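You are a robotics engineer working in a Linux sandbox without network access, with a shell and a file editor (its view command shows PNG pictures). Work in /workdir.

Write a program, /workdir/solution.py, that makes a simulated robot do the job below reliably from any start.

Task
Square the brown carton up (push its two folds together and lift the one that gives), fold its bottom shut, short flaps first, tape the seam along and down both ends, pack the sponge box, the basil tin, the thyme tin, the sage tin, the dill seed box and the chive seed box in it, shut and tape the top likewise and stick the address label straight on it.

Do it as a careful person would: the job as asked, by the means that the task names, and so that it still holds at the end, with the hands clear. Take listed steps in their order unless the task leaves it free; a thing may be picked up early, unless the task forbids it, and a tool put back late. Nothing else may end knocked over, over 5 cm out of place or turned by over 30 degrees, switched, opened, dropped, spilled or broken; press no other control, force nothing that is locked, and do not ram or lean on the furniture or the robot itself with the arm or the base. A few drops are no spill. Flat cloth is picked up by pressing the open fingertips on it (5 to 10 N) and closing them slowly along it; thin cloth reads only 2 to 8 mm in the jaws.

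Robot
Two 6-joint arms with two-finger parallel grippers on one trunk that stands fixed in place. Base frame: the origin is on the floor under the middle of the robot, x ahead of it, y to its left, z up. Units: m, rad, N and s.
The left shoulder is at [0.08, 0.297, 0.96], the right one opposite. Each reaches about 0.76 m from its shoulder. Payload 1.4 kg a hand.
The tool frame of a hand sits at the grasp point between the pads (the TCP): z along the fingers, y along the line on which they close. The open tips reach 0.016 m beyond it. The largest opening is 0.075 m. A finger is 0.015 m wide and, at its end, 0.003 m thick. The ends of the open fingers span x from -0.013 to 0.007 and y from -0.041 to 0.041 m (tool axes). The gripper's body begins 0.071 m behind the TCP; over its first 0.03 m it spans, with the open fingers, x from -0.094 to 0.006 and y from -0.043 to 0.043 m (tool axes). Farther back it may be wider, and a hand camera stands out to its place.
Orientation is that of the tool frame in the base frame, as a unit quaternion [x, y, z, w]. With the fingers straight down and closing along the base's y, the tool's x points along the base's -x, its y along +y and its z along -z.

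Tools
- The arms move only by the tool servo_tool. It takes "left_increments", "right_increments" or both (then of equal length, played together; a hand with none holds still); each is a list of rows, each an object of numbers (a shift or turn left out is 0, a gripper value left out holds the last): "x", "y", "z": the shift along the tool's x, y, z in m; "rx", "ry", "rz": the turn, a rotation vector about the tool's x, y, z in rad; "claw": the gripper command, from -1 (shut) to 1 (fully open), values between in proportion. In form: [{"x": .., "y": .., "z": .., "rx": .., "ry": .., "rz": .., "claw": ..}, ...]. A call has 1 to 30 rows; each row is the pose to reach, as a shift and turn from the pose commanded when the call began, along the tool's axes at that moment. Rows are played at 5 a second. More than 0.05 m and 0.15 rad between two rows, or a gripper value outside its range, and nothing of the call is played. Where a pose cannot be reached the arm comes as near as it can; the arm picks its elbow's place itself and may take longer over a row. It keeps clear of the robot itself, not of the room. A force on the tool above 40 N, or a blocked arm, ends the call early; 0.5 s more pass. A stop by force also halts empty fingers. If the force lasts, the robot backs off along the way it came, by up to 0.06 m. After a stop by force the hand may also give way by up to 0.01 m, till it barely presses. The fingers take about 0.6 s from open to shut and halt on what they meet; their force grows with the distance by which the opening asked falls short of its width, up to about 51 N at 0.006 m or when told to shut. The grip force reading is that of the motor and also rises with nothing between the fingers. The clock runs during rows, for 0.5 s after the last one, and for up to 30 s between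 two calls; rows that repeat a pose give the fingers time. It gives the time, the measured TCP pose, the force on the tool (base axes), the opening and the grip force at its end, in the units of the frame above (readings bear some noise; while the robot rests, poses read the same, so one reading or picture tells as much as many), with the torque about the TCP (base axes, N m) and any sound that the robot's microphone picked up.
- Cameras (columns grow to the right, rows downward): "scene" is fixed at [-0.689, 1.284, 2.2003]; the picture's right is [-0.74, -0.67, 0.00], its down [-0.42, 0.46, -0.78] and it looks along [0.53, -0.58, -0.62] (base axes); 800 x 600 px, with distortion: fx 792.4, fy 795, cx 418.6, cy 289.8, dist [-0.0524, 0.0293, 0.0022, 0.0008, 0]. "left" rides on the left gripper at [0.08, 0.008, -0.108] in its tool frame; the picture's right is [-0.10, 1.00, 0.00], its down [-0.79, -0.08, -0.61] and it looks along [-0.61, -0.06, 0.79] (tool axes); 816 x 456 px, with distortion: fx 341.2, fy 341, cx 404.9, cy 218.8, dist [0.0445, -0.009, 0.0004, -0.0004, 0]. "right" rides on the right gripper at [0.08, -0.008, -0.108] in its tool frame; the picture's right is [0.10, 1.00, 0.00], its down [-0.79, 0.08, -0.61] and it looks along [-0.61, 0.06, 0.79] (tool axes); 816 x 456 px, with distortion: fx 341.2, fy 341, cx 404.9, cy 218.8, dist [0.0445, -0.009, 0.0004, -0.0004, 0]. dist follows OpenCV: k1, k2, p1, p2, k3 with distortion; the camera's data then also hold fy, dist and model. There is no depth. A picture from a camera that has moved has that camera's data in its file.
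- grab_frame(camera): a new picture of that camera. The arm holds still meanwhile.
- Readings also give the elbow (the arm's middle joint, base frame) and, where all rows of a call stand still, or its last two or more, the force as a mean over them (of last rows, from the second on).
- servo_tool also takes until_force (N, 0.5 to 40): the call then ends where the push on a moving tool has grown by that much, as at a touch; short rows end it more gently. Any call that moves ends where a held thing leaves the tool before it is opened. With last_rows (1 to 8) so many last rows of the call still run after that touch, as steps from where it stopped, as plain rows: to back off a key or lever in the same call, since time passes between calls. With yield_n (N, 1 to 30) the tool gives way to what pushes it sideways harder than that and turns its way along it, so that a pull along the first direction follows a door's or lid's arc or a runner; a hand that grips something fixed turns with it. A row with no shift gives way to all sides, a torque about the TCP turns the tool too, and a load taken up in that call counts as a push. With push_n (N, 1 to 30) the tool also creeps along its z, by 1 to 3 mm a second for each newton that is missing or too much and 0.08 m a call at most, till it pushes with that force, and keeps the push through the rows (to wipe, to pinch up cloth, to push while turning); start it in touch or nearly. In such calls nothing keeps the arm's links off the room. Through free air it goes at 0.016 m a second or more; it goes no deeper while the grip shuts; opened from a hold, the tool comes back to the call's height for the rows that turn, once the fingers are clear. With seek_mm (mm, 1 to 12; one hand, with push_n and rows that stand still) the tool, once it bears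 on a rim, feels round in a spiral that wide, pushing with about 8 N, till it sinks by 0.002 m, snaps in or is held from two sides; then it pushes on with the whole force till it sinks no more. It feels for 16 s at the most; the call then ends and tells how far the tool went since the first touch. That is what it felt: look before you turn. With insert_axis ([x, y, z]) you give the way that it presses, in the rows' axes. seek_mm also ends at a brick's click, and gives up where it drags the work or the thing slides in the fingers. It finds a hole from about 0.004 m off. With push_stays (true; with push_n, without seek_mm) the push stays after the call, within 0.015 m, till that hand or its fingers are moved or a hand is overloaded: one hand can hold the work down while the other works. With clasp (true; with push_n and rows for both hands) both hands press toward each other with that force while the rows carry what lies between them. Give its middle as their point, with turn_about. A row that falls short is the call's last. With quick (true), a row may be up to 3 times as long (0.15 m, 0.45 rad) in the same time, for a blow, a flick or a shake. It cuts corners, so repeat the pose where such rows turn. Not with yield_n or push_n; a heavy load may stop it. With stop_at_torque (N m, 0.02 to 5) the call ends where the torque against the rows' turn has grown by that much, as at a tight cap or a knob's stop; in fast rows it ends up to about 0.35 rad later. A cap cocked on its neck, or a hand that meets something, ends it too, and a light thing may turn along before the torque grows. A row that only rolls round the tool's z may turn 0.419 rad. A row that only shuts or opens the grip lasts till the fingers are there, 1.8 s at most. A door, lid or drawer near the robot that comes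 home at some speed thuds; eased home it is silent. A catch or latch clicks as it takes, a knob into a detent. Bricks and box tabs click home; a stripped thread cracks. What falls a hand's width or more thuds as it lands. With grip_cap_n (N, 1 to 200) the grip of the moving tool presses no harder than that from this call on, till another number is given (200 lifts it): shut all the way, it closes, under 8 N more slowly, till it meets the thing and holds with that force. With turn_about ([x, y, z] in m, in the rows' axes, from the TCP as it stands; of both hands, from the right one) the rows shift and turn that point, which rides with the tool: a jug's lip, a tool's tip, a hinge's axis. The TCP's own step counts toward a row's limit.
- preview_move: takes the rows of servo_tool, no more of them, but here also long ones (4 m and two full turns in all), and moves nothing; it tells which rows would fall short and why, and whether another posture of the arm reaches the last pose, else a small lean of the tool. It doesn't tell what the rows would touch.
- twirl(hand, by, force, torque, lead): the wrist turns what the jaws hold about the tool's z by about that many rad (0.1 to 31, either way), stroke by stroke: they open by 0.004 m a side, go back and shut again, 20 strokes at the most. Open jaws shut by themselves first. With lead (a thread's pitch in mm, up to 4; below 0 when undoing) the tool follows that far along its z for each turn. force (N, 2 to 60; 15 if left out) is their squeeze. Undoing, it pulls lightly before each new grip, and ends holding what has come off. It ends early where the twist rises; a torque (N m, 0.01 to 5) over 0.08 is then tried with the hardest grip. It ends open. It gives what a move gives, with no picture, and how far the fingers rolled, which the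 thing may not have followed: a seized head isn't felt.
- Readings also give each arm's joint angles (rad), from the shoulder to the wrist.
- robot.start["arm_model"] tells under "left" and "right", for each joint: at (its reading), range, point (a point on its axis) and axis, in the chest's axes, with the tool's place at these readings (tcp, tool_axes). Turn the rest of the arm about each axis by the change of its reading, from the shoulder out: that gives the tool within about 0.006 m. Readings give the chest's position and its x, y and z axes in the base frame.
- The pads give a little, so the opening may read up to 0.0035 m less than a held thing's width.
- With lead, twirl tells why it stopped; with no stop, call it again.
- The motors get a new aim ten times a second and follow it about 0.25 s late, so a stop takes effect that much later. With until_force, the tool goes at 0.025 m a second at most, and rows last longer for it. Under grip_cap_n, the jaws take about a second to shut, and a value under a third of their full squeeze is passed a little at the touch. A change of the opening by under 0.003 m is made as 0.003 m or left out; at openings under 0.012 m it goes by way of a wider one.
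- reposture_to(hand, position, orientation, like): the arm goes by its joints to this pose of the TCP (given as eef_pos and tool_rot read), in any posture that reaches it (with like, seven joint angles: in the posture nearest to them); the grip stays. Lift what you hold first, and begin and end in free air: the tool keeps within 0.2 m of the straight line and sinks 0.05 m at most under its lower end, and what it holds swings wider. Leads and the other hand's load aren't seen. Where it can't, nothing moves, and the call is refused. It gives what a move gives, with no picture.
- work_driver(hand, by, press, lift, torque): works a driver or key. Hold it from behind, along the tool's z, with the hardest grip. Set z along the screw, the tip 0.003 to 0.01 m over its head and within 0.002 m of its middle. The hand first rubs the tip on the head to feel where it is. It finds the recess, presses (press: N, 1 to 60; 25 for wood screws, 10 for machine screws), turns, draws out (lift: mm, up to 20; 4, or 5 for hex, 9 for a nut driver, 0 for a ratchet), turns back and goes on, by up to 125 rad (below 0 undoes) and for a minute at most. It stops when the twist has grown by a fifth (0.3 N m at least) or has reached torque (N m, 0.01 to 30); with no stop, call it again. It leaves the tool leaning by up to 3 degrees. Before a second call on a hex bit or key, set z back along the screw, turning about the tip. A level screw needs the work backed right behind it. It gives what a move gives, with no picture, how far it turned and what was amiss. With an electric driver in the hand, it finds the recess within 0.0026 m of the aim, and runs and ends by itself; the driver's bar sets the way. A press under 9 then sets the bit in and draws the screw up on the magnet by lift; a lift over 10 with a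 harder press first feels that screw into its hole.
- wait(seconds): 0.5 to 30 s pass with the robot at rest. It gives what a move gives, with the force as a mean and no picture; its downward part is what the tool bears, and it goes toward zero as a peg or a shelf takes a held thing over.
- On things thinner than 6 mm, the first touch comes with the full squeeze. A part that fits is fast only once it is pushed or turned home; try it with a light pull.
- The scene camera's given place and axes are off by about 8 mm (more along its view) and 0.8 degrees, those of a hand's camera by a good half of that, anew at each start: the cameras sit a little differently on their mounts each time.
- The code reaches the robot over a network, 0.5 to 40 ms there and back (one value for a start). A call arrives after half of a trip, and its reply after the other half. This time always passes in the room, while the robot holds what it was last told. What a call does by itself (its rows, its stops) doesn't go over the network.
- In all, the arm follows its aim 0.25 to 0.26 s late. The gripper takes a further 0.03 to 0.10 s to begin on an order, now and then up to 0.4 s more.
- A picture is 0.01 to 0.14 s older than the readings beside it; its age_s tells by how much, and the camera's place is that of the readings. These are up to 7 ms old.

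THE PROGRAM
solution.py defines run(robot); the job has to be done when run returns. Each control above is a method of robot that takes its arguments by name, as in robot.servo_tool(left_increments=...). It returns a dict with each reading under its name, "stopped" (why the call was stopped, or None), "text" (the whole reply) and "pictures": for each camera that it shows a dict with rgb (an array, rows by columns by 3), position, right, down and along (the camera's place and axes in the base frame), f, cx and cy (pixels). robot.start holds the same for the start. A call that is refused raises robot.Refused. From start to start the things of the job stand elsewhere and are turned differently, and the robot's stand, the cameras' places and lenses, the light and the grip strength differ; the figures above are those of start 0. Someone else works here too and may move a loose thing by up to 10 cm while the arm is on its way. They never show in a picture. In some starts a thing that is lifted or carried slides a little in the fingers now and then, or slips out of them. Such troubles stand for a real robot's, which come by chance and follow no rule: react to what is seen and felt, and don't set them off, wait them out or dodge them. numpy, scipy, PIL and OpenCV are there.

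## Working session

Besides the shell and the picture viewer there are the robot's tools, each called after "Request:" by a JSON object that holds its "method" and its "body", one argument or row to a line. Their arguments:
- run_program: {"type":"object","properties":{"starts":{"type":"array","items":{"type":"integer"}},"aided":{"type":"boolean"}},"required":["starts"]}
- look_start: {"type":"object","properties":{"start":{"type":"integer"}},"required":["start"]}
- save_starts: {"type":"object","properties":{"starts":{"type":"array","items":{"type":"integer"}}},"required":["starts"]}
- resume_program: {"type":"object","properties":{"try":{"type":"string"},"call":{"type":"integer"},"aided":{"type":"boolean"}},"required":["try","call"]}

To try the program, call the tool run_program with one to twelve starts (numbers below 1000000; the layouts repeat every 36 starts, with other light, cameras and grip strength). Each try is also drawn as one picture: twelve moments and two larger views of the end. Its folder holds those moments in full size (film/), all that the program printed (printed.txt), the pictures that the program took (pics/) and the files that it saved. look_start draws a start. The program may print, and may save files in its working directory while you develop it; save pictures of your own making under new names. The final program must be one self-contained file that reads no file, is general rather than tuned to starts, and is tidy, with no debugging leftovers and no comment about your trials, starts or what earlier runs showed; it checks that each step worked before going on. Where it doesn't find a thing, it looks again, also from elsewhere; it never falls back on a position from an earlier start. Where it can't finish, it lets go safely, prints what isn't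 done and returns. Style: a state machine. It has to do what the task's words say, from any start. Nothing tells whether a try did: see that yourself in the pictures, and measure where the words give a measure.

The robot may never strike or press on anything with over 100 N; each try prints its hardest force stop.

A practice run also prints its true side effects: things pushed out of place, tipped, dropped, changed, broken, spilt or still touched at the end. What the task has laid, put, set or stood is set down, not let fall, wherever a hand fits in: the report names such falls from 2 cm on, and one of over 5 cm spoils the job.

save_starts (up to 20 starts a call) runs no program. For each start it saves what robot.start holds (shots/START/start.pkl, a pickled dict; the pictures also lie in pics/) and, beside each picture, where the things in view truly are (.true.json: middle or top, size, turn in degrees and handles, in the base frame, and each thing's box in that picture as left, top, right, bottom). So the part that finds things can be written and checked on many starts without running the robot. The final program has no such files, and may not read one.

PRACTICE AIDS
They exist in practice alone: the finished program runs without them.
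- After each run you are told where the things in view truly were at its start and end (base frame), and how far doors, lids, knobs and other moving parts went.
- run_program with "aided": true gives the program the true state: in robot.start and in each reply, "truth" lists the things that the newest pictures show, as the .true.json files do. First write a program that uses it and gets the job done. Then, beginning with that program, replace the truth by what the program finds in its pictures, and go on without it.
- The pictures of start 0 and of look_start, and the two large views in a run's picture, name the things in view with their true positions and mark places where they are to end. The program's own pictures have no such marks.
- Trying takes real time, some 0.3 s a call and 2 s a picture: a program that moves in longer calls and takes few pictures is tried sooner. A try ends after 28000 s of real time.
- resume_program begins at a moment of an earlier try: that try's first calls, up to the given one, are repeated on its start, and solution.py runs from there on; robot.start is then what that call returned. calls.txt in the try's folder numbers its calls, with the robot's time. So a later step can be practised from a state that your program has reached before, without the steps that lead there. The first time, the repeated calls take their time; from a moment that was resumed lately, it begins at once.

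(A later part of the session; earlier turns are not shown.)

```bash
cd /workdir; cat src/a_geometry.py src/b_arms.py src/c_rig.py
```

```text
"""Square up a carton, tape its bottom, pack it, tape its top and label it."""
import functools
import itertools
import re
from collections import Counter
from dataclasses import dataclass, field, replace
from enum import Enum

import cv2
import numpy as np
from scipy.linalg import block_diag
from scipy.optimize import least_squares
from scipy.spatial import ConvexHull
from scipy.spatial.distance import cdist
from scipy.spatial.transform import Rotation

# ------------------------------------------------------------------ geometry

rad, deg, norm = np.radians, np.degrees, np.linalg.norm
X, Y, Z = np.eye(3)


def vec(*values):
    return np.array(values, float)


def unit(v):
    return np.asarray(v, float) / norm(v)


def wrap(angle, period=2 * np.pi):
    return (angle + period / 2) % period - period / 2


def rot(v):
    return Rotation.from_rotvec(v).as_matrix()


def rotvec(R):
    return Rotation.from_matrix(R).as_rotvec()


def Rx(a):
    c, s = np.cos(a), np.sin(a)
    return np.array([[1.0, 0, 0], [0, c, -s], [0, s, c]])


def Ry(a):
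    c, s = np.cos(a), np.sin(a)
    return np.array([[c, 0, s], [0, 1.0, 0], [-s, 0, c]])


def Rz(a):
    c, s = np.cos(a), np.sin(a)
    return np.array([[c, -s, 0], [s, c, 0], [0, 0, 1.0]])


def axes(z, x):
    """The orientation with this z axis whose x axis is nearest to x."""
    z = unit(z)
    x = unit(np.asarray(x, float) - z * np.dot(z, x))
    return np.column_stack([x, np.cross(z, x), z])


def pose(p=(0, 0, 0), R=np.eye(3)):
    T = np.eye(4)
    T[:3, :3], T[:3, 3] = R, p
    return T


def nudge(x):
    """The pose given by a shift and a rotation vector."""
    return pose(x[:3], rot(x[3:6]))


def inv(T):
    return pose(-T[:3, :3].T @ T[:3, 3], T[:3, :3].T)


def apply(T, points):
    return np.asarray(points, float) @ T[:3, :3].T + T[:3, 3]


def shifted(T, d):
    return pose(T[:3, 3] + d, T[:3, :3])


def raised(T, height):
    return shifted(T, Z * height)


def yaw_of(T):
    return np.arctan2(T[1, 0], T[0, 0])


def apart(A, B):
    """Distance and angle between two poses."""
    cosine = (np.trace(A[:3, :3].T @ B[:3, :3]) - 1) / 2
    return norm(A[:3, 3] - B[:3, 3]), np.arccos(np.clip(cosine, -1, 1))


def blend(A, B, t):
    turn = rotvec(A[:3, :3].T @ B[:3, :3])
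    return pose(A[:3, 3] + (B[:3, 3] - A[:3, 3]) * t, A[:3, :3] @ rot(turn * t))


def grid(*ranges):
    return np.array(list(itertools.product(*ranges)), float)


def balls(points, radius=0.0):
    """Spheres as rows of x, y, z, radius."""
    points = np.atleast_2d(points)
    return np.c_[points, np.full(len(points), radius)]


def carried(T, spheres):
    return np.c_[apply(T, spheres[:, :3]), spheres[:, 3]]


def box_distance(points, T, half):
    """Signed distance of points from the box with pose T."""
    d = np.abs((points - T[:3, 3]) @ T[:3, :3]) - half
    return norm(np.maximum(d, 0), axis=1) + np.minimum(d.max(1), 0)


# ------------------------------------------------------------------ the arms

LEFT, RIGHT = HANDS = ('left', 'right')
SIDE = {LEFT: 1.0, RIGHT: -1.0}
OTHER = {LEFT: RIGHT, RIGHT: LEFT}
DOWN = np.diag([-1.0, 1.0, -1.0])
LIMITS = np.array([[-2.58, 3.02], [-1.536, 2.06], [0.035, 3.054], [-1.536, 1.536], [0.035, 3.107], [-2.06, 2.06]])
UPPER_ARM, FOREARM, WRIST_LINK = 0.264, vec(-0.06, 0, 0.245), 0.074
WRIST_TO_TCP = vec(0.044, 0, 0.1663)
FINGERTIP = vec(0, 0, 0.016)
JAW = 0.075
STIFFNESS = vec(350, 350, 300, 11, 10.5, 11)
RESTING = vec(0, 0.2, 1.7, 1.24, 1.57, 0)
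LEVERS = vec(0.45, 0.45, 0.35, 0.25, 0.2, 0.15)


def shoulder(hand):
    return vec(0.06, 0.3 * SIDE[hand], 0.96)


def chain(hand, q):
    """The joints' places, the wrist link's orientation and the tool pose."""
    mirror = -SIDE[hand]
    A = Rz(mirror * q[0])
    top = shoulder(hand) + 0.02 * A[:, 0]
    elbow = top + A @ Ry(q[1])[:, 2] * UPPER_ARM
    knuckle = elbow + A @ Ry(q[1] + q[2]) @ FOREARM
    link = A @ Ry(q[1] + q[2] + q[3])
    wrist = knuckle + link[:, 2] * WRIST_LINK
    R = link @ Rx(mirror * (q[4] - np.pi / 2)) @ Rz(mirror * q[5])
    return (top, elbow, knuckle, wrist), link, pose(wrist + R @ WRIST_TO_TCP, R)


def forward(hand, q):
    return chain(hand, q)[2]


def solve(hand, T):
    """Joint angles for a tool pose, and how far each, and the arm's stretch, keeps from its limit."""
    mirror, R = -SIDE[hand], T[:3, :3]
    wrist = T[:3, 3] - R @ WRIST_TO_TCP - shoulder(hand)
    azimuth = np.arctan2(wrist[1], wrist[0])
    M = Rz(-azimuth) @ R
    pitch = wrap(np.arctan2(M[0, 2], M[2, 2]) - 2.1) + 2.1
    out = np.hypot(*wrist[:2]) - 0.02 - WRIST_LINK * np.sin(pitch)
    up = wrist[2] - WRIST_LINK * np.cos(pitch)
    a, b, d = UPPER_ARM, norm(FOREARM), np.hypot(out, up)
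    bend = np.arccos(np.clip((d * d - a * a - b * b) / (2 * a * b), -1, 1))
    lift = np.arctan2(out, up) - np.arctan2(b * np.sin(bend), a + b * np.cos(bend))
    elbow = bend + np.arctan2(-FOREARM[0], FOREARM[2])
    swing = np.arcsin(np.clip(-M[1, 2], -1, 1))
    q = vec(mirror * azimuth, lift, elbow, pitch - lift - elbow, mirror * swing + np.pi / 2,
            mirror * np.arctan2(M[1, 0], M[1, 1]))
    return q, np.r_[np.minimum(q - LIMITS[:, 0], LIMITS[:, 1] - q), (a + b - 0.002 - d) * 10]


def inverse(hand, T):
    q, margins = solve(hand, T)
    return q, margins.min()


def joint_axes(hand, q):
    (top, elbow, knuckle, wrist), link, T = chain(hand, q)
    mirror, across = -SIDE[hand], link[:, 1]
    origins = np.array([shoulder(hand), top, elbow, knuckle, wrist, wrist])
    return origins, np.array([mirror * Z, across, across, across, mirror * link[:, 0], mirror * T[:3, 2]]), T


def torques(hand, q, point, force):
    origins, directions, _ = joint_axes(hand, q)
    return np.cross(directions, point - origins) @ force


RESTING_LEVERS = {hand: torques(hand, RESTING, forward(hand, RESTING)[:3, 3], np.eye(3)).T for hand in HANDS}


def droop(hand, q):
    """What the arm's own weight bends each joint beyond its reading."""
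    origins, directions, T = joint_axes(hand, q)
    centres = np.r_[(origins[1:4] + origins[2:5]) / 2, [origins[4], origins[4] + T[:3, :3] @ vec(0.005, 0, 0.07)]]
    weights = 9.81 * vec(1.4, 1.0, 0.45, 0.4, 0.75) * (np.arange(1, 6) >= np.arange(6)[:, None])
    moments = weights @ centres - weights.sum(1)[:, None] * origins
    torque = (np.cross(Z, moments) * directions).sum(1)
    return rad(vec(0, 0.03, 0.03, 0.3, 0.3, 0) * torque + vec(0, 0.05, 0.1, 0.15, 0.15, 0.15) * np.tanh(torque / 0.05))


def actual(hand, q, errors):
    """The tool's pose at readings q, given the joints' errors and the tool's shift in the resting posture."""
    return shifted(forward(hand, q + errors[:6] + droop(hand, q)), errors[6:9] - RESTING_LEVERS[hand] @ errors[:6])


def pressing(hand, T, force, point=FINGERTIP):
    """The pose to command so that the soft arm stands at T while a point of the tool exerts a force."""
    q = inverse(hand, T)[0]
    bent = q + torques(hand, q, apply(T, point), np.asarray(force, float)) / STIFFNESS
    return forward(hand, bent) @ inv(forward(hand, q)) @ T


def reachable(hand, T):
    """T itself, or the pose nearest to it that the arm can take."""
    q, margin = inverse(hand, T)
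    if margin > 0.008:
        return T

    def miss(q):
        P = forward(hand, q)
        return np.r_[P[:3, 3] - T[:3, 3], 0.015 * rotvec(P[:3, :3] @ T[:3, :3].T)]

    low, high = LIMITS[:, 0] + 0.008, LIMITS[:, 1] - 0.008
    low[2] = 0.45
    return forward(hand, least_squares(miss, np.clip(q, low + 1e-4, high - 1e-4), bounds=(low, high), max_nfev=25).x)


@functools.lru_cache(maxsize=None)
def hand_shape(width):
    steps = np.linspace(0, 1, 7)[:, None]
    edges = [vec(x0, side * (width / 2 + y0), 0.016) * (1 - steps) + vec(x1, side * (width / 2 + y1), -0.056) * steps
             for side in (-1, 1) for x0, x1 in ((0.007, 0.007), (-0.004, -0.045), (-0.014, -0.096))
             for y0, y1 in ((0, 0), (0.003, 0.028))]
    slide = 0.045 + 0.28 * width
    plate = grid(np.linspace(-0.094, 0.006, 5), np.linspace(-slide, slide, 5), (-0.06, -0.086))
    camera = apply(pose((0.087, 0, -0.117), Ry(-0.656)), grid((-0.012, 0.012), (-0.02, 0, 0.02), (-0.003, 0.003)))
    return np.r_[balls(np.concatenate(edges)), balls(plate), balls(grid([-0.044], [0], (-0.11, -0.14, -0.17)), 0.032),
                 balls(grid((0, 0.025, 0.05), [0], [-0.123]), 0.012), balls(camera, 0.012)]


def arm_shape(hand, q):
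    """Spheres around the links, without the hand."""
    (top, elbow, knuckle, wrist), link, T = chain(hand, q)
    steps = np.linspace(0, 1, 7)[:, None]
    return T, np.r_[balls(top + (elbow - top) * steps[2:], 0.05), balls(elbow + (knuckle - elbow) * steps[1:], 0.045),
                    balls(wrist - link[:, 0] * vec(0, 0.04, 0.07)[:, None], 0.036),
                    balls((knuckle + wrist) / 2 - link[:, 0] * 0.06, 0.036)]


def camera_mount(hand, errors=np.zeros(15)):
    side = SIDE[hand]
    R = axes((-0.609, -0.059 * side, 0.791), (-0.097 * side, 0.9953, 0))
    return pose((0.08, 0.008 * side, -0.1077), R) @ nudge(errors[9:])


# ------------------------------------------------------------------ moving

TABLE = 0.74
ROW_TIME = 0.2
NO_FORCE, NO_LOAD = np.zeros(3), np.zeros((0, 4))


class Trouble(Exception):
    """A step did not work."""


class Slipped(Trouble):
    """A held thing left the fingers."""


class Rig:
    """Both arms, in calibrated poses, and what they must keep clear of."""

    def __init__(self, robot):
        self.robot = robot
        self.reply = robot.start
        self.errors = {hand: np.zeros(15) for hand in HANDS}
        self.aim = {hand: self.at(hand) for hand in HANDS}
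        self.loads = dict.fromkeys(HANDS, NO_LOAD)
        self.obstacles = {'table': (pose((0.7, 0, TABLE - 0.3)), vec(0.5, 1.2, 0.3)),
                          'stand': (pose((0, 0, 0.868)), vec(0.14, 0.48, 0.028)),
                          'column': (pose((0, 0, 0.5)), vec(0.1, 0.1, 0.35)),
                          'mast': (pose((-0.04, 0, 1.3)), vec(0.03, 0.03, 0.4))}
        self.random = np.random.default_rng(0)

    def calibrate(self, errors):
        told = {hand: self.told(hand, self.aim[hand]) for hand in HANDS}
        self.errors = dict(zip(HANDS, errors))
        self.aim = {hand: self.true(hand, told[hand]) for hand in HANDS}

    def true(self, hand, T):
        """Where the tool is when the motors read T."""
        q = inverse(hand, T)[0]
        return actual(hand, q, self.errors[hand]) @ inv(forward(hand, q)) @ T

    def told(self, hand, T):
        """What the motors read when the tool is at T."""
        guess = T
        for _ in range(3):
            guess = guess @ inv(self.true(hand, guess)) @ T
        return guess

    def reading(self, hand):
        return pose(self.reply[hand + '_eef_pos'], Rotation.from_quat(self.reply[hand + '_tool_rot']).as_matrix())

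    def at(self, hand):
        return self.true(hand, self.reading(hand))

    def width(self, hand):
        return self.reply[hand + '_gripper_width']

    def force(self, hand):
        return np.array(self.reply[hand + '_contact_force'])

    def margin(self, hand, T):
        """How far the joints keep from their limits with the tool at T."""
        return inverse(hand, self.told(hand, T))[1]

    def play(self, rows, opening=None, **options):
        """Play rows of {hand: pose}; opening is {hand: metres between the jaws}, with 0 for shut."""
        for first in range(0, len(rows), 30):
            part = rows[first:first + 30]
            sent = {hand: [reachable(hand, self.told(hand, row[hand])) for row in part] for hand in part[0]}
            increments = {}
            for hand, poses in sent.items():
                back = inv(self.told(hand, self.aim[hand]))
                steps = [np.r_[D[:3, 3], rotvec(D[:3, :3])].tolist() for D in (back @ T for T in poses)]
                claw = {'claw': min(2 * float(opening[hand]) / JAW - 1, 1)} if hand in (opening or ()) else {}
                increments[hand + '_increments'] = [dict(zip(('x', 'y', 'z', 'rx', 'ry', 'rz'), s), **claw) for s in steps]
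            try:
                self.reply = self.robot.servo_tool(**increments, **options)
            except self.robot.Refused as refusal:
                raise Trouble(f'a move was refused: {refusal}')
            stopped, short = self.reply['stopped'], re.search(r'out of reach.*?row (\d+)', self.reply['text'])
            for hand, poses in sent.items():
                self.aim[hand] = self.at(hand) if stopped else self.true(hand, poses[int(short.group(1)) - 1 if short else -1])
            if stopped or short:
                raise (Slipped if 'left the tool' in (stopped or '') else Trouble)(stopped or 'a pose was out of reach')

    def move(self, *stops, speed=0.1, turn=0.5, dwell=0, **options):
        """Move the hands together in straight lines through stops of {hand: pose}."""
        rows, last = [], {hand: self.aim[hand] for stop in stops for hand in stop}
        for stop in stops:
            goal = {**last, **stop}
            seconds = max(max(vec(*apart(last[hand], goal[hand])) / (speed, turn)) for hand in goal)
            count = max(1, int(np.ceil(seconds / ROW_TIME - 0.01)))
            rows += [{hand: blend(last[hand], goal[hand], k / count) for hand in goal} for k in range(1, count + 1)]
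            last = goal
        self.play(rows + [last] * dwell, **options)

    def follow(self, hand, *poses, **options):
        self.move(*({hand: T} for T in poses), **options)

    def grip(self, hand, opening, force=200):
        self.play([{hand: self.aim[hand]}] * 5, {hand: opening}, grip_cap_n=force)

    def wait(self, seconds):
        self.reply = self.robot.wait(seconds=seconds)

    def shape(self, hand, q, width=None):
        T, links = arm_shape(hand, q)
        tool = np.r_[hand_shape(round(self.width(hand) if width is None else width, 3)), self.loads[hand]]
        return np.r_[links, carried(T, tool)]

    def gaps(self, spheres, boxes):
        return np.min([box_distance(spheres[:, :3], *box) for box in boxes], axis=0) - spheres[:, 3]

    def around(self, ignore=()):
        return [box for name, box in self.obstacles.items() if not name.startswith(ignore)]

    def clearance(self, hand, q, width=None, ignore=(), other=None):
        """The least distance of an arm from the obstacles and from the other arm's spheres."""
        spheres = self.shape(hand, q, width)
        gap = self.gaps(spheres, self.around(ignore)).min()
        if other is None:
            return gap
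        return min(gap, (cdist(spheres[:, :3], other[:, :3]) - spheres[:, 3:] - other[:, 3]).min() - 0.01)

    def eased(self, hand, T, point, boxes, width=0.0, room=0.01, hold=1.0):
        """The pose near T that is within reach and leaves room to the boxes; a point of the tool is held in place."""
        def moved(x):
            return T @ pose(point) @ nudge(x) @ pose(-point)

        def faults(x):
            q, margins = solve(hand, moved(x))
            tight = np.maximum(room - self.gaps(self.shape(hand, q, width), boxes), 0)
            return np.r_[hold * x[:3], 0.025 * x[3:], tight, 0.3 * np.maximum(0.08 - margins, 0)]

        if not faults(np.zeros(6)).any():
            return T
        return moved(least_squares(faults, np.zeros(6), x_scale=[0.1] * 3 + [1] * 3, max_nfev=20, ftol=1e-3).x)

    def poised(self, hand, T, force=NO_FORCE, point=FINGERTIP, width=0.0):
        """The command that has a point of the tool, placed as at T, exert a force on the carton."""
        T = self.eased(hand, T, point, self.around(('carton', 'table')), width, room=0.008, hold=5)
        return pressing(hand, T, force, point)

    def standing(self, hand):
        return self.shape(hand, inverse(hand, self.at(hand))[0])

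    def plan(self, hand, start, goal, width):
        """Joint waypoints from start to goal that keep clear of everything, or None."""
        other = self.standing(OTHER[hand])
        ends = [(q, self.clearance(hand, q, width, other=other)) for q in (start, goal)]

        def length(a, b):
            return norm((a - b) * LEVERS, axis=-1)

        def free(a, b):
            for q in np.linspace(a, b, int(length(a, b) / 0.015) + 2)[1:]:
                need = min(0.035, *(gap + 0.15 * length(q, end) for end, gap in ends)) - 0.004
                if self.clearance(hand, q, width, other=other) < need:
                    return False
            return True

        if free(start, goal):
            return [start, goal]
        trees = [[start]], [[goal]]
        low = np.maximum(np.minimum(start, goal) - 0.9, LIMITS[:, 0] + 0.09)
        high = np.minimum(np.maximum(start, goal) + 0.9, LIMITS[:, 1] - 0.09)
        for attempt in range(1500):
            grown, far = trees[attempt % 2], trees[1 - attempt % 2]
            sample = self.random.uniform(low, high)
            branch = min(grown, key=lambda path: length(path[-1], sample))
            q = branch[-1] + (sample - branch[-1]) * min(1, 0.12 / length(branch[-1], sample))
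            if not free(branch[-1], q):
                continue
            grown.append(branch + [q])
            near = min(far, key=lambda path: length(path[-1], q))
            if free(q, near[-1]):
                path = (grown[-1] + near[::-1])[::-1 if attempt % 2 else 1]
                short = [start]
                while len(path) > 1:
                    skip = next(k for k in range(len(path) - 1, 0, -1) if k == 1 or free(path[0], path[k]))
                    path = path[skip:]
                    short.append(path[0])
                return short
        return None

    def travel(self, hand, T, opening=None, speed=0.22):
        """Take a hand through free air to T, setting its jaws on the way."""
        T = self.true(hand, reachable(hand, self.told(hand, T)))
        width = max(self.width(hand), opening or 0)
        path = self.plan(hand, inverse(hand, self.aim[hand])[0], inverse(hand, T)[0], width)
        if path is None:
            raise Trouble(f'no free way for the {hand} hand')
        rows = []
        for a, b in zip(path, path[1:]):
            fine = [forward(hand, q) for q in np.linspace(a, b, 21)]
            seconds = 20 * max(max(vec(*apart(A, B)) / (speed, 3 * speed)) for A, B in zip(fine, fine[1:]))
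            pace = np.ones(int(seconds / ROW_TIME) + 3)
            pace[[1, -2]], pace[[0, -1]] = 0.7, 0.35
            rows += [{hand: forward(hand, a + (b - a) * t)} for t in np.cumsum(pace) / pace.sum()]
        self.play(rows, None if opening is None else {hand: opening})
```

```bash
cd /workdir; cat src/e_things.py src/g_touches.py
```

```text
# ------------------------------------------------------------------ the things on the table

WALL, END = 0.0785, 0.1135  # half the carton's outer width and length
BOARD, FLAP, HEIGHT = 0.0035, 0.075, 0.1
BOTTOM_UP, UPRIGHT = TABLE + 0.176, TABLE + 0.103  # heights of the upper crease
TRAY_TOP = TABLE + 0.009
TRAY = vec(0.095, 0.135, 0.0045)

GUN_HEIGHT, HANDLE_WIDTH = TABLE + 0.038, 0.022
ROLLER, GUN_CENTRE, GUN_WEIGHT = vec(0.141, -0.05, 0), vec(0.035, 0, -0.005), vec(0, 0, 2.9)
GUN_SHAPE = np.r_[balls(grid(np.linspace(-0.137, -0.02, 6), [-0.017], [0]), 0.017),
                  balls([(0.04 + 0.03 * np.cos(a), 0.012 + 0.03 * np.sin(a), 0) for a in rad(range(0, 360, 45))], 0.027),
                  balls(grid((0.1, 0.125), [-0.04], [0]), 0.027)]
LABEL, LABEL_HEIGHT = vec(0.057, 0.038, 0), TABLE + 0.084


@dataclass(eq=False)
class Ware:
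    """One of the goods: its size, its place on the tray, and where it goes in the carton."""
    name: str
    size: np.ndarray
    on_tray: tuple
    across: float
    along: tuple
    base: float = 0.0

    @property
    def round(self):
        return self.size[0] == self.size[1]


TIN, SEED_BOX = vec(0.05, 0.05, 0.032), vec(0.06, 0.042, 0.024)
WARES = [Ware('sponge box', vec(0.08, 0.052, 0.042), (-0.047, 0.082), -0.008, (0.005, 0.005)),
         Ware('basil tin', TIN, (0.05, -0.088), 0.04, (0.032, 0.032)),
         Ware('thyme tin', TIN, (0.05, 0), 0.04, (-0.02, 0.03)),
         Ware('sage tin', TIN, (0.05, 0.088), 0.04, (-0.023, -0.023)),
         Ware('dill seed box', SEED_BOX, (-0.047, -0.09), 0.039, (0, 0), base=0.03),
         Ware('chive seed box', SEED_BOX, (-0.047, -0.008), -0.03, (0, 0), base=0.04)]


def standing_at(x, y, yaw, z=TABLE):
    return pose((x, y, z), Rz(yaw))


def on_table(T):
    return standing_at(T[0, 3], T[1, 3], yaw_of(T))


def corners(half):
    return grid(*((-h, h) if h else [0] for h in half))


class Lie(Enum):
    """How the carton rests on the table."""
    TUBE = 'on a long wall, open at both ends'
    BOTTOM_UP = 'bottom up'
    ON_SIDE = 'on a long wall, with its bottom shut'
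    UPRIGHT = 'upright'


@dataclass
class Carton:
    """The carton's place on the table, how far it is opened, and how far its upper flaps are folded in."""
    place: np.ndarray
    lie: Lie = Lie.TUBE
    opening: float = rad(2)
    flaps: np.ndarray = field(default_factory=lambda: np.zeros(4))  # far, left, near, right

    @property
    def crease(self):
        return raised(self.place, (BOTTOM_UP if self.lie is Lie.BOTTOM_UP else UPRIGHT) - TABLE)

    @property
    def bounds(self):
        """The lowest and highest corner of a box round it, in the frame of its place."""
        reach = HEIGHT / 2 + FLAP
        if self.lie is Lie.TUBE:
            over, up = 0.152 * np.cos(self.opening), 0.152 * np.sin(self.opening)
            return vec(-reach, -END - max(over, 0), 0), vec(reach, END - min(over, 0), up + 2 * BOARD)
        if self.lie is Lie.ON_SIDE:
            return vec(-reach, -END, 0), vec(HEIGHT / 2 + BOARD, END, 2 * WALL)
        return vec(-WALL, -END, 0), vec(WALL, END, self.crease[2, 3] - TABLE + max(FLAP * np.cos(self.flaps.min()), BOARD))


class Bench:
    """What is known of the things on the table, kept as the rig's obstacles."""

    def __init__(self, rig):
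        self.obstacles = rig.obstacles
        self.marks = np.zeros((0, 2))
        self.station = self.gun = self.carton = None
        self.wares = {}

    def stands_on_table(self, T, half):
        self.marks = np.r_[self.marks, apply(T, corners(half))[:, :2]]

    def on_the_table(self, points):
        """How far points lie inside the part of the table that things were seen to stand on."""
        planes = ConvexHull(self.marks).equations
        return -(points[:, :2] @ planes[:, :2].T + planes[:, 2]).max()

    def set_poster(self, foot):
        self.obstacles['poster'] = foot @ pose(R=Ry(rad(30))) @ pose((0.1, 0, 0.15)), vec(0.1, 0.215, 0.155)
        self.stands_on_table(foot, (0, 0.21, 0))

    def set_tray(self, T):
        self.obstacles['tray'] = raised(on_table(T), TRAY[2]), TRAY
        self.stands_on_table(T, TRAY)

    def set_station(self, T):
        """T is the tape gun's own place, on a board that it shares with the label feeder."""
        self.station = T
        board = T @ pose((0, -0.068, -0.0335)), vec(0.165, 0.135, 0.0045)
        edge = apply(board[0], corners(board[1]))[:, 1].min()
        self.obstacles.update({'board': board, 'feeder': (T @ pose((0.008, -0.137, 0.01)), vec(0.075, 0.06, 0.039)),
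                               'wall': (pose((0.5, edge - 0.265, 1.2)), vec(1, 0.2, 1))})
        self.stands_on_table(*board)

    def set_gun(self, T):
        self.gun = T
        self.forget('gun')
        if T is not None:
            self.obstacles.update({'gun roll': (T @ pose((0.04, 0.012, 0)), vec(0.05, 0.05, 0.029)),
                                   'gun nose': (T @ pose((0.11, -0.035, 0)), vec(0.045, 0.03, 0.029)),
                                   'gun handle': (T @ pose((-0.08, -0.017, 0)), vec(0.073, 0.013, 0.018))})

    def set_ware(self, ware, T):
        self.wares[ware.name] = T
        self.forget(ware.name)
        if T is not None:
            self.obstacles[ware.name] = T, ware.size / 2

    def set_carton(self, carton):
        self.carton = carton
        low, high = carton.bounds
        self.obstacles['carton'] = carton.place @ pose((low + high) / 2), (high - low) / 2

    def forget(self, prefix):
        for name in [name for name in self.obstacles if name.startswith(prefix)]:
            del self.obstacles[name]


# ------------------------------------------------------------------ how the hands meet the things
# A touch is a tool pose and the force that its fingertip exerts, both in the carton's frame: x across
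# the carton and away from the robot, y along it to the left, z up.


def fingertip(p, R, point=FINGERTIP):
    return pose(p, R) @ pose(-np.asarray(point))


def leaning(hand, lean, pitch=0.0):
    """Fingers down, with the wrist leaning out to the hand's own side."""
    return Ry(pitch) @ Rx(-SIDE[hand] * lean) @ DOWN


def on_flat(height, force=0.0):
    """Both hands on top of the flat carton."""
    return {hand: (fingertip((-0.01, 0.105 * side - 0.075, height), leaning(hand, 0.35, -0.15)), -Z * force)
            for hand, side in SIDE.items()}


def at_folds(angle, force=0.0, shift=0.0, gap=0.0, height=0.0):
    """The left hand stops one fold of the flat carton while the right one lifts the other by an angle."""
    stop = vec(-0.01, 0.112 + gap, 0.003)
    fold = vec(-0.01, -0.11 - gap - 0.152 * np.cos(angle), max(0.002 + 0.152 * np.sin(angle), 0.007))
    push, offset = unit(stop - fold) * force, vec(0, shift, height)
    return {LEFT: (fingertip(stop + offset, leaning(LEFT, 0.5, -0.15)), -push),
            RIGHT: (fingertip(fold + offset, leaning(RIGHT, 0.5 + 0.1 * min(angle, 1.3), -0.15)), push)}


def rising(lying, goal, angle, lift=0.0):
    """The middle of the open tube on its way from lying to standing, with z toward its bottom flaps."""
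    height = WALL * np.cos(angle) + (HEIGHT / 2 + FLAP) * np.sin(angle) + lift
    return raised(blend(lying, goal, angle / (np.pi / 2)), height) @ pose(R=Ry(angle - np.pi / 2))


def on_flap(hand, slant, tilt=0.0, drop=0.0, depth=0.028):
    """The jaws round the edge of the tube's upper long flap, in the frame that rising gives."""
    side = SIDE[hand]
    R = axes((0, -side * np.sin(slant), -np.cos(slant)), (0, side * np.cos(slant), -np.sin(slant)))
    return pose((WALL - BOARD / 2, side * 0.04, HEIGHT / 2 + FLAP), Ry(tilt)) @ pose((drop, 0, -depth), R)


def flipping(hand, slant, lying, goal):
    """The poses that stand the tube up: lift the flap's edge with open jaws, then pinch it and turn it upright."""
    start, caged = rising(lying, goal, 0), rad(30)
    reach = [start @ on_flap(hand, slant, caged, depth=depth) for depth in (-0.035, 0.028)]
    tip = [rising(lying, goal, a) @ on_flap(hand, slant, caged - a, 0.02) for a in np.linspace(0, caged, 3)]
    pinch = rising(lying, goal, caged) @ on_flap(hand, slant, depth=0.02)
    turn = [rising(lying, goal, a, 0.025) @ on_flap(hand, slant, depth=0.02) for a in np.linspace(caged, np.pi / 2, 6)]
    return reach, tip, pinch, turn


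def at_ends(gap=0.0, force=0.0, height=-0.022):
    """The closed fingertips on the two short walls."""
    return {hand: (fingertip((0, side * (END + 0.003 + gap), height), leaning(hand, rad(30), 0.3 * side - 0.4)),
                   -Y * side * force) for hand, side in SIDE.items()}


def on_short_flaps(angle, force=0.0, gap=0.0):
    touches, lean = {}, rad(np.interp(deg(angle), (0, 90, 140, 160), (30, 15, 0, -4)))
    for hand, side in SIDE.items():
        out, along = vec(0, side * np.cos(angle), np.sin(angle)), vec(0, -side * np.sin(angle), np.cos(angle))
        radius = np.interp(deg(angle), (90, 170), (0.052, 0.044))
        p = vec(-0.032, side * (END - BOARD / 2), 0) + along * radius + out * (0.005 + gap)
        touches[hand] = fingertip(p, leaning(hand, lean)), -out * force
    return touches


def on_long_flap(hand, angle, radius, force=NO_FORCE, gap=0.0):
    """The left hand works the far flap and the right hand the near one; a force's x points inward."""
    side = SIDE[hand]
    out, along = vec(side * np.cos(angle), 0, np.sin(angle)), vec(-side * np.sin(angle), 0, np.cos(angle))
    p = vec(side * (WALL - BOARD / 2), 0, 0) + along * radius + out * (0.002 + gap)
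    if hand == LEFT:
        R = leaning(hand, rad(45), -angle / 9)
    else:
        R = leaning(hand, rad(45), angle / 9 - rad(25)) @ Rz(-np.pi / 2)
    return fingertip(p, R, (0.007, -side * 0.003, 0.016)), force * vec(-side, 1, 1)


def astride(height=0.0, force=NO_FORCE):
    """The left hand's open fingers on both long flaps."""
    return {LEFT: (fingertip((0, 0.05, 0.004 + height), leaning(LEFT, rad(15)) @ Rz(np.pi / 2), (0.007, 0, 0.016)), force)}


def on_corner(height=0.0, force=0.0):
    """The left fingertip on the far corner of the top, out of the tape gun's way."""
    return {LEFT: (fingertip((0.062, 0.08, 0.01 + height), Rz(rad(55)) @ Ry(rad(64)) @ DOWN @ Rz(rad(120))), -Z * force)}


def on_axle(x, z, pitch, gap=0.0, force=0.0):
    """The closed fingertips as an axle through the short walls, for the carton to swing on."""
    return {hand: (fingertip((x - 0.004 * side, side * (END + 0.002 + gap), z), leaning(hand, rad(38), pitch)),
                   force * vec(0, -side, 0.07)) for hand, side in SIDE.items()}


def on_seam(along, height, lean=0.0):
    """The tape gun with its roller so far along the seam and over the top, leaning forward by some degrees."""
    return pose((0, along, 0.003 + height), Rx(-rad(lean)) @ np.column_stack([-Z, -Y, -X])) @ pose(-ROLLER)


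def parked(station):
    """The gun turned on its board so that the right hand can take it either way round."""
    return station @ pose((-0.12, 0.015, 0), Rz(rad(60))) @ pose((-0.04, -0.012, 0))


# The right tool in the gun's frame: for moving it about, and for taping with its nose down.
CARRYING_HOLD = pose((-0.068, -0.017, 0), Ry(-0.55) @ DOWN)
TAPING_HOLD = pose((-0.045, -0.017, 0), DOWN @ Rz(np.pi))


def bearing(G, hold, force=NO_FORCE):
    """The right hand's command for having the gun at G, with its roller exerting a force."""
    T, back = G @ hold, inv(hold)
    return pressing(RIGHT, T, GUN_WEIGHT, apply(back, GUN_CENTRE)) @ inv(T) @ pressing(RIGHT, T, force, apply(back, ROLLER))


def packing_lean(along):
    """The hand fits in the carton only if it leans the more, the farther along it reaches."""
    return rad(5) + 6.5 * along


def on_ware(ware, lean):
    return fingertip((0, 0, ware.size[2] / 2 - 0.015), Ry(-lean) @ np.diag([1.0, -1, -1]))


def in_carton(ware, lean, across, along, height):
    """The left tool holding a ware so high over the carton's floor, in the floor's frame."""
    R = Rz(np.pi / 2) @ Rx(-8 * across) @ Ry(lean - packing_lean(along))
    return pose((across, along, height + ware.size[2] / 2), R) @ on_ware(ware, lean)


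def shaft(floor):
    """The open carton's walls and flaps, as boxes."""
    sides = ((WALL - BOARD, END), (END - BOARD, WALL)) * 2
    return [(floor @ pose(R=Rz(k * np.pi / 2)) @ pose((inside + 0.03, 0, 0.085)), vec(0.03, span + 0.06, 0.085))
            for k, (inside, span) in enumerate(sides)]


# What the hands must be able to reach in each step.
FOLDING_YAWS = (0, 10, 20)
FOLDING = [on_short_flaps(0, gap=0.02), on_short_flaps(rad(90)),
           {hand: on_long_flap(hand, 0, 0.061, gap=0.02) for hand in HANDS},
           {hand: on_long_flap(hand, 0, -0.015, gap=0.015) for hand in HANDS}]
TAPING = [on_seam(-0.15, -0.06), on_seam(-0.11, 0.018), on_seam(0.03, 0.012, 26), on_seam(0.125, 0.012, 52),
          on_seam(0.125, -0.066, 33), on_seam(0.17, -0.04, 36)]
# The axle's place and the hands' pitch where a quarter turn begins, at its top and at its end.
FIRST_QUARTER = (-0.055, 0.125, rad(-55)), (-0.016, 0.195, rad(10)), (0, 0.132, rad(10))
SECOND_QUARTER = (-0.045, WALL, rad(-30)), (-0.035, 0.138, rad(10)), (-0.033, 0.095, rad(10))
TURNING = [on_axle(x, z + TABLE - BOTTOM_UP, pitch, 0.02) for x, z, pitch in FIRST_QUARTER + SECOND_QUARTER[::2]]
PACKING = [{LEFT: (raised(in_carton(ware, 0, ware.across, ware.along[0], ware.base), TABLE + 0.008 - UPRIGHT), NO_FORCE)}
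           for ware in (WARES[0], WARES[1], WARES[5])]
# The closed fingers push the first ware against the near wall.
MAKING_ROOM = [fingertip((across, 0.006, height), Rz(np.pi / 2) @ Rx(roll) @ Ry(-0.1) @ np.diag([1.0, -1, -1]))
               for across, height, roll in ((0.035, 0.06, -0.15), (0.035, 0.026, -0.15), (-0.014, 0.026, 0.05), (0, 0.07, 0))]
```

```bash
cd /workdir; cat src/h_job.py
```

```text
# ------------------------------------------------------------------ the job

class State(Enum):
    SURVEY = 'find the things'
    SQUARE = 'square the carton up'
    STAND = 'stand it bottom up'
    FOLD_SHORT = 'fold the short flaps'
    FOLD_LONG = 'fold the long flaps'
    TAPE = 'tape the seam'
    TURN = 'turn the carton upright'
    PACK = 'pack the goods'
    RETURN_GUN = 'put the tape gun back'
    LABEL = 'stick the label on'
    DONE = 'done'


REST = {hand: pose((0.33, 0.33 * side, 0.98), DOWN) for hand, side in SIDE.items()}


class Job:
    """Each state looks at the work and, unless it finds its step done, acts and comes round to look again."""

    def __init__(self, rig, bench, eyes):
        self.rig, self.bench, self.eyes = rig, bench, eyes
        self.hold = None
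        self.packed = []

    # ---- helpers

    def commands(self, frame, touches):
        return {hand: self.rig.poised(hand, frame @ T, frame[:3, :3] @ force) for hand, (T, force) in touches.items()}

    def work(self, frame, *touches, **options):
        self.rig.move(*(self.commands(frame, touch) for touch in touches), **options)

    def reach(self, frame, touches, opening=0.0):
        """Bring the hands through free air to these touches, and make sure that the carton is still there."""
        for hand, T in self.commands(frame, touches).items():
            self.rig.travel(hand, T, opening)
        self.eyes.confirm_carton(touches)

    def expect(self, **changes):
        self.bench.set_carton(replace(self.bench.carton, **changes))

    def site(self, yaws, touches, height=0.0, held=()):
        """The best place for the carton, for touches made at a height over the table and with the gun held so."""
        rig, carton = self.rig, self.bench.carton
        low, high = carton.bounds
        outline = balls(np.unique(np.r_[grid(np.linspace(low[0], high[0], 7), (low[1], high[1]), (0.004, high[2])),
                                        grid((low[0], high[0]), np.linspace(low[1], high[1], 9), (0.004, high[2]))], axis=0))
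        poses = [(hand, raised(T, height), NO_LOAD) for touch in touches for hand, (T, _) in touch.items()]
        poses += [(RIGHT, raised(G, height) @ TAPING_HOLD, carried(inv(TAPING_HOLD), GUN_SHAPE)) for G in held]
        things = rig.around(('carton', 'table'))
        others = rig.around(('carton', 'table', 'gun')) if held else things

        def worth(place):
            ring = carried(place, outline)
            rooms = [rig.gaps(ring, things).min(), self.bench.on_the_table(ring) + 0.05]
            if min(rooms) < 0.002:
                return min(rooms) - 1
            for hand, T, load in poses:
                q, margin = inverse(hand, place @ T)
                rooms.append(0.1 * margin)
                if margin < -0.4:
                    return margin
                rooms.append(rig.gaps(np.r_[rig.shape(hand, q, 0.0), carried(place @ T, load)], others).min())
            rooms = np.minimum(rooms, 0.02)
            return rooms.min() + rooms.mean() - 0.01 * norm(apart(place, carton.place) * vec(1, 0.1))

        if min(yaws) - 0.1 < yaw_of(carton.place) < max(yaws) + 0.1:
            staying = worth(carton.place) + 0.008
        else:
            staying = -np.inf
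        if staying > 0.04:
            return carton.place
        places = grid(np.arange(0.32, 0.58, 0.03), np.arange(-0.18, 0.23, 0.03), yaws)
        x, y, yaw = max(places, key=lambda place: worth(standing_at(*place)))
        best = max((standing_at(x + dx, y + dy, yaw) for dx, dy in grid(*[(-0.012, 0, 0.012)] * 2)), key=worth)
        return carton.place if staying >= worth(best) else best

    def shove(self, goal):
        """Slide the standing carton between the fingertips to another place; false if it is there already."""
        carton = self.bench.carton
        if goal is carton.place:
            return False
        start, end = carton.crease, replace(carton, place=goal).crease
        self.reach(start, at_ends(0.025, height=0.005))
        self.work(start, at_ends(force=3), speed=0.04, dwell=1)
        self.rig.move(*(self.commands(blend(start, end, t), at_ends(force=3)) for t in np.linspace(0, 1, 7)[1:]),
                      speed=0.05, turn=0.25, dwell=2)
        self.expect(place=goal)
        self.work(end, at_ends(0.025, height=0.005), speed=0.05)
        return True

    def settle(self, yaws, touches, held=()):
        """Bring the standing carton to where these touches can be made; gives the frame of its upper crease."""
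        height = self.bench.carton.crease[2, 3] - TABLE
        if self.shove(self.site(rad(yaws), touches, height, held)):
            self.eyes.find_carton()
        return self.bench.carton.crease

    # ---- squaring and standing up

    def square(self):
        tube = self.eyes.find_carton()
        if tube.opening > rad(72):
            return State.STAND
        if tube.opening < rad(10):
            self.drag(self.site(rad((-10, 0, 10)), [at_folds(0, gap=0.008), at_folds(rad(75), shift=-0.12)]))
        self.open_up(self.bench.carton)
        return State.SQUARE

    def drag(self, goal):
        start = self.bench.carton.place
        if goal is start:
            return
        self.reach(start, on_flat(0.05))
        self.work(start, on_flat(0.015), on_flat(0.009, 6), speed=0.06, dwell=2)
        self.rig.move(*(self.commands(blend(start, goal, t), on_flat(0.009, 6)) for t in (0.33, 0.67, 1)),
                      speed=0.04, turn=0.2, dwell=2)
        self.expect(place=goal)
        self.work(goal, on_flat(0.05))
        self.eyes.find_carton()

    def open_up(self, tube):
        """Push the folds together, then lay the tube over the other way so that it springs back to square."""
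        C, start, shift = tube.place, tube.opening * (tube.opening > rad(10)), -0.12
        self.reach(C, at_folds(start, gap=0.008, height=0.05))
        self.work(C, at_folds(start, gap=0.008), speed=0.05)
        self.work(C, at_folds(start, 4), speed=0.03, dwell=1)
        if not start:
            self.work(C, at_folds(rad(4.9), 12), speed=0.03, dwell=2)
        squeeze = ((9, 17, 0), (15, 18, 0), (25, 17, 0), (35, 14, 0), (45, 10, 0), (55, 7, 0.15), (65, 5, 0.4), (75, 3, 1))
        self.work(C, *(at_folds(rad(a), force, shift * part) for a, force, part in squeeze if rad(a) > start), speed=0.04, dwell=1)

        def over(angle, inward=0.0, down=0.0, gap=0.0):
            return {RIGHT: (at_folds(rad(angle), shift=shift, gap=gap, height=1.5 * gap)[RIGHT][0], vec(0, inward, -down))}

        stop = at_folds(0, shift=shift)[LEFT][0]
        self.work(C, over(88, 3, 3), over(88, 3, 10), speed=0.04, dwell=1)
        self.work(C, *({LEFT: (shifted(stop, step), NO_FORCE)} for step in ((0, 0.04, 0.04), (0, 0.12, 0.12), (0, 0.24, 0.2))))
        self.work(C, over(100, 2, 9), over(112, 1, 7), over(125, 0, 5), over(140, 0, 4), over(150, 0, 3), speed=0.05, dwell=10)
        self.work(C, *(over(angle, gap=0.003) for angle in (135, 120, 105, 90, 75)), over(75, gap=0.03), speed=0.06)
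        self.expect(place=C @ pose(Y * shift), opening=rad(85))

    def stand(self):
        rig, carton = self.rig, self.bench.carton
        if carton.lie is Lie.BOTTOM_UP:
            return State.FOLD_SHORT
        lying = carton.place @ pose(-Y * 0.076 * np.cos(carton.opening))
        self.expect(lie=Lie.BOTTOM_UP)
        goal = self.site(rad(FOLDING_YAWS), FOLDING, BOTTOM_UP - TABLE)
        self.bench.set_carton(carton)

        def worth(way):
            reach, tip, pinch, turn = flipping(*way, lying, goal)
            joints = [inverse(way[0], T) for T in reach + tip + turn]
            return min(min(0.1 * margin, rig.clearance(way[0], q, 0.04, ('carton',))) for q, margin in joints)

        hand, slant = max(itertools.product(HANDS, rad((30, 45, 60))), key=lambda way: min(worth(way), 0.015) - 0.01 * way[1])
        reach, tip, pinch, turn = flipping(hand, slant, lying, goal)
        rig.travel(OTHER[hand], REST[OTHER[hand]])
        rig.travel(hand, reach[0], 0.04)
        self.eyes.confirm_carton([hand])
        try:
            rig.follow(hand, reach[1], *tip, speed=0.05)
            rig.follow(hand, pinch, speed=0.03, opening={hand: 0}, dwell=3, grip_cap_n=200)
            rig.follow(hand, *turn, speed=0.08, dwell=1)
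            rig.follow(hand, raised(turn[-1], -0.028), speed=0.03, dwell=1)
        finally:
            rig.grip(hand, 0.04)
            rig.follow(hand, rig.aim[hand] @ pose(-Z * 0.05))
            self.eyes.find_carton(Carton(goal, Lie.BOTTOM_UP, carton.opening), carton)
        return State.STAND

    # ---- folding

    def fold_short(self):
        if self.bench.carton.flaps[1::2].min() > rad(78):
            return State.FOLD_LONG
        B = self.settle(FOLDING_YAWS, FOLDING)
        self.reach(B, on_short_flaps(0, gap=0.025))
        self.work(B, *(on_short_flaps(a, 4) for a in rad(np.linspace(0, 150, 16))), speed=0.06)
        self.rig.wait(8)
        self.work(B, *(on_short_flaps(a) for a in rad(np.linspace(150, 60, 10))), on_short_flaps(rad(60), gap=0.03), speed=0.06)
        self.expect(flaps=rad((0, 86, 0, 86)))
        self.eyes.find_carton()
        return State.FOLD_SHORT

    def fold_long(self):
        flaps = self.bench.carton.flaps
        if flaps[::2].min() > rad(40):
            return State.TAPE
        B = self.settle(FOLDING_YAWS, FOLDING)
        for hand in (RIGHT, LEFT):
            if flaps[2 if hand == RIGHT else 0] <= rad(40):
                self.fold_flap(B, hand, beside_folded=hand == LEFT or flaps[0] > rad(40))
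        self.eyes.find_carton()
        return State.FOLD_LONG

    def fold_flap(self, B, hand, beside_folded):
        """Fold one long flap down while the other hand keeps the carton from sliding."""
        other, stop = OTHER[hand], -0.015 if beside_folded else 0.035

        def folding(angle, pressed=True):
            radius = 0.061 - angle / 9000
            push = 4.4 * min(1, angle / 12) * vec(np.cos(rad(angle)), 0, -np.sin(rad(angle)) - 0.3) * pressed
            return {hand: on_long_flap(hand, rad(angle), radius, -8 * Z if angle == 90 and pressed else push),
                    other: on_long_flap(other, rad(1.6 * push[0]) * (stop > 0), stop, push * X, gap=0.002 * (angle == 90))}

        self.reach(B, {other: on_long_flap(other, 0, max(stop, 0.01), gap=0.022), hand: on_long_flap(hand, 0, 0.061, gap=0.022)})
        self.work(B, {other: on_long_flap(other, 0, stop, gap=0.015)})
        self.work(B, *map(folding, (0, 6, 12, 20, 30, 45, 60, 75, 88, 90)), speed=0.04)
        self.rig.wait(7)
        self.work(B, *({hand: folding(angle, False)[hand]} for angle in (80, 65, 50, 35, 20)),
                  {other: on_long_flap(other, 0, max(stop, 0.01), gap=0.022), hand: on_long_flap(hand, rad(15), 0.075, gap=0.02)}, speed=0.06)
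        flaps = self.bench.carton.flaps.copy()
        flaps[2 if hand == RIGHT else 0] = rad(52)
        self.expect(flaps=flaps)

    # ---- taping

    def take_gun(self, hold):
        rig = self.rig
        for _ in range(3):
            G = self.bench.gun
            rig.travel(RIGHT, raised(G @ hold, 0.07), 0.05)
            if apart(self.eyes.find_gun(), G)[0] < 0.015:
                break
        G = self.bench.gun
        rig.follow(RIGHT, raised(G @ hold, 0.045), G @ hold, speed=0.05, dwell=1)
        rig.grip(RIGHT, 0)
        if abs(rig.width(RIGHT) - HANDLE_WIDTH) > 0.005:
            rig.grip(RIGHT, 0.05)
            raise Trouble('the hand missed the tape gun')
        self.hold, rig.loads[RIGHT] = hold, carried(inv(hold), GUN_SHAPE)
        self.bench.set_gun(None)
        return G

    def put_gun(self, G):
        rig, hold = self.rig, self.hold
        rig.follow(RIGHT, bearing(raised(G, 0.003), hold), speed=0.05)
        rig.follow(RIGHT, G @ hold, speed=0.03, dwell=1)
        rig.grip(RIGHT, 0.05)
        self.hold, rig.loads[RIGHT] = None, NO_LOAD
        self.bench.set_gun(G)
        rig.follow(RIGHT, raised(G @ hold, 0.07))
        self.eyes.find_gun()

    def move_gun(self, goal):
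        """Carry the gun low over its board to another place on it."""
        start = self.take_gun(CARRYING_HOLD)
        self.rig.follow(RIGHT, *(bearing(raised(blend(start, goal, t), 0.03), self.hold) for t in np.linspace(0, 1, 5)), speed=0.07)
        self.put_gun(goal)

    def tape(self):
        rig, bench = self.rig, self.bench
        if bench.carton.flaps.min() > rad(80):
            return State.TURN if bench.carton.lie is Lie.BOTTOM_UP else State.RETURN_GUN
        park = parked(bench.station)
        if apart(bench.gun, park)[1] > rad(20):
            self.move_gun(park)
        B = self.settle((45, 55, 65), [astride(), on_corner()], TAPING)
        G = self.take_gun(TAPING_HOLD)
        rig.follow(RIGHT, bearing(raised(G, 0.06), self.hold), speed=0.08)
        rig.travel(RIGHT, bearing(B @ on_seam(-0.16, -0.05), self.hold), speed=0.15)
        self.hold = self.eyes.find_hold(self.hold)
        rig.loads[RIGHT] = carried(inv(self.hold), GUN_SHAPE)
        self.lay_tape(B)
        rig.travel(LEFT, REST[LEFT])
        rig.travel(RIGHT, bearing(raised(park, 0.05), self.hold), speed=0.15)
        self.put_gun(park)
        self.eyes.find_carton()
        return State.TAPE

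    def lay_tape(self, B):
        """Roll the tape up one short wall, along the seam and down the other, then cut it."""
        rig = self.rig

        def gun(along, height, lean=0, push=NO_FORCE):
            return {RIGHT: bearing(B @ on_seam(along, height, lean), self.hold, B[:3, :3] @ push)}

        def left(touch):
            return self.commands(B, touch)

        self.reach(B, astride(0.07), 0.055)
        self.work(B, astride(0.01), astride(force=-20 * Z), speed=0.05, dwell=2)
        self.expect(flaps=rad([90] * 4))
        rig.move(gun(-0.14, -0.06), gun(-0.125, -0.06, 0, 6.5 * Y) | left(astride(force=-20 * Z - 4 * Y)), speed=0.04, dwell=2)
        rig.move(gun(-0.125, -0.008, 0, 6.5 * Y), speed=0.03, dwell=1)
        rig.move(gun(-0.128, -0.004) | left(astride(force=-20 * Z)), gun(-0.128, 0.012), gun(-0.108, 0.018),
                 gun(-0.102, 0.0115, 0, -7 * Z), speed=0.04, dwell=1)
        rig.move(gun(-0.05, 0.0115, 0, -7 * Z), speed=0.03, dwell=1)
        self.work(B, astride(0.06), speed=0.06)
        rig.travel(LEFT, left(on_corner(0.025))[LEFT], 0)
        self.work(B, on_corner(force=2), on_corner(force=24), speed=0.06, dwell=2)
        rig.move(gun(0.03, 0.0115, 26, -7 * Z), gun(0.105, 0.0115, 52, -7 * Z), speed=0.05, turn=0.3, dwell=1)
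        rig.move(gun(0.11, 0.014, 52), gun(0.129, 0.012, 52), gun(0.13, -0.008, 52), gun(0.125, -0.012, 52, -5.5 * Y), speed=0.04, dwell=1)
        rig.move(gun(0.125, -0.066, 52, -5.5 * Y), speed=0.03, dwell=1)
        for lean in (40, 33):
            rig.move(gun(0.125, -0.066, lean, -5.5 * Y), speed=0.04, turn=0.25, dwell=2)
        rig.move(gun(0.135, -0.066, 36), gun(0.17, -0.04, 36), speed=0.05, dwell=1)
        self.work(B, on_corner(force=2), speed=0.05, dwell=1)
        self.work(B, on_corner(0.04), speed=0.08)

    def return_gun(self):
        distance, angle = apart(self.bench.gun, self.bench.station)
        if distance < 0.02 and angle < rad(12):
            return State.LABEL
        self.move_gun(self.bench.station)
        return State.RETURN_GUN

    # ---- turning over and packing

    def turn(self):
        carton = self.bench.carton
        if carton.lie is Lie.UPRIGHT:
            return State.PACK
        if carton.lie is Lie.BOTTOM_UP:
            self.settle((-8, 0, 8), TURNING)
            self.swing(*FIRST_QUARTER, Lie.ON_SIDE, 0.013)
        else:
            self.swing(*SECOND_QUARTER, Lie.UPRIGHT, -0.035)
        return State.TURN

    def swing(self, start, top, end, lie, travel):
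        """Lift the carton on an off-centre axle, let it swing by a quarter turn and set it down."""
        carton = self.bench.carton
        C = carton.place
        self.reach(C, on_axle(*start, gap=0.02))
        try:
            self.work(C, on_axle(*start, force=8), speed=0.05, dwell=1)
            self.work(C, *(on_axle(*np.add(start, np.subtract(top, start) * t), force=8) for t in (0.35, 0.7, 1)),
                      speed=0.04, turn=0.3, dwell=4)
            self.work(C, on_axle(*end, force=8), speed=0.035, dwell=2)
            self.work(C, on_axle(*end, gap=0.02), speed=0.05)
        finally:
            self.eyes.find_carton(Carton(C @ pose(X * travel), lie, carton.opening), carton)

    def pack(self):
        waiting = [ware for ware in WARES if ware not in self.packed]
        if not waiting:
            return State.FOLD_SHORT
        if not self.packed:
            self.settle((-35, -20, -5), PACKING)
            self.rig.travel(RIGHT, REST[RIGHT])
        self.stow(waiting[0], self.pick(waiting[0]))
        self.eyes.find_carton()
        return State.PACK

    def pick(self, ware):
        """Take a ware by its top with the left hand; gives the hand's lean."""
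        rig, opening, ideal = self.rig, min(JAW, ware.size[1] + 0.022), packing_lean(np.mean(ware.along))
        ways = grid(rad(np.arange(0, 360, 45 if ware.round else 180)), ideal + rad((-25, -15, -8, 0, 8)))
        for _ in range(3):
            place = self.bench.wares[ware.name]

            def worth(way):
                q, margin = inverse(LEFT, place @ pose(R=Rz(way[0])) @ on_ware(ware, way[1]))
                room = rig.clearance(LEFT, q, opening, ('table', 'tray', ware.name))
                return 3 * min(margin, 0.15) + 40 * min(room, 0.012) - 0.02 * abs(q[5]) - 0.3 * abs(way[1] - ideal)

            turn, lean = max(ways, key=worth)
            grasp = pose(R=Rz(turn)) @ on_ware(ware, lean)
            rig.travel(LEFT, raised(place @ grasp, 0.06), opening)
            if apart(self.eyes.find_ware(ware), place)[0] < 0.015:
                break
        T = self.bench.wares[ware.name] @ grasp
        rig.follow(LEFT, raised(T, 0.035), T, speed=0.06, dwell=1)
        rig.grip(LEFT, 0, force=15)
        if abs(rig.width(LEFT) - ware.size[1]) > 0.005:
            rig.grip(LEFT, opening)
            raise Trouble(f'the hand missed the {ware.name}')
        rig.loads[LEFT] = balls(inv(grasp)[:3, 3], ware.size[2] / 2 + 0.005)
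        rig.follow(LEFT, raised(T, 0.06))
        self.bench.forget(ware.name)
        return lean

    def stow(self, ware, lean):
        rig, floor = self.rig, raised(self.bench.carton.place, 0.008)
        boxes, held = shaft(floor) + rig.around(('carton', 'table')), inv(on_ware(ware, lean))
        rig.loads[LEFT], load = NO_LOAD, rig.loads[LEFT]

        def fitted(across, along, height, room, hold):
            T = floor @ in_carton(ware, lean, across, along, height)
            T = rig.eased(LEFT, T, held[:3, 3], boxes, ware.size[1] + 0.006, room, hold)
            thing = inv(floor) @ T @ held
            return raised(T, height + abs(thing[2, :3]) @ ware.size / 2 - thing[2, 3])

        over = max(0.048, ware.base + 0.014)
        way = [fitted(0, 0.023, height, 0.012, 0.3) for height in (0.19, 0.14, 0.1, over + 0.015)]
        down = [fitted(ware.across, ware.along[0], over, 0.005, 1)]
        down += [fitted(ware.across, along, ware.base + 0.003, 0.005, 2) for along in ware.along]
        rig.loads[LEFT] = load
        rig.travel(LEFT, way[0])
        rig.loads[LEFT] = NO_LOAD
        try:
            rig.follow(LEFT, *way[1:], speed=0.08)
            rig.follow(LEFT, *down, speed=0.04, dwell=1)
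            rig.grip(LEFT, ware.size[1] + 0.008)
            self.packed.append(ware)
            rig.follow(LEFT, raised(down[-1], 0.03), way[-1], speed=0.05)
            if ware is WARES[0]:
                rig.grip(LEFT, 0)
                rig.follow(LEFT, *(rig.eased(LEFT, floor @ T, FINGERTIP, boxes, 0.0, 0.005, 2) for T in MAKING_ROOM), speed=0.04)
        finally:
            rig.follow(LEFT, *way[2::-1])
```

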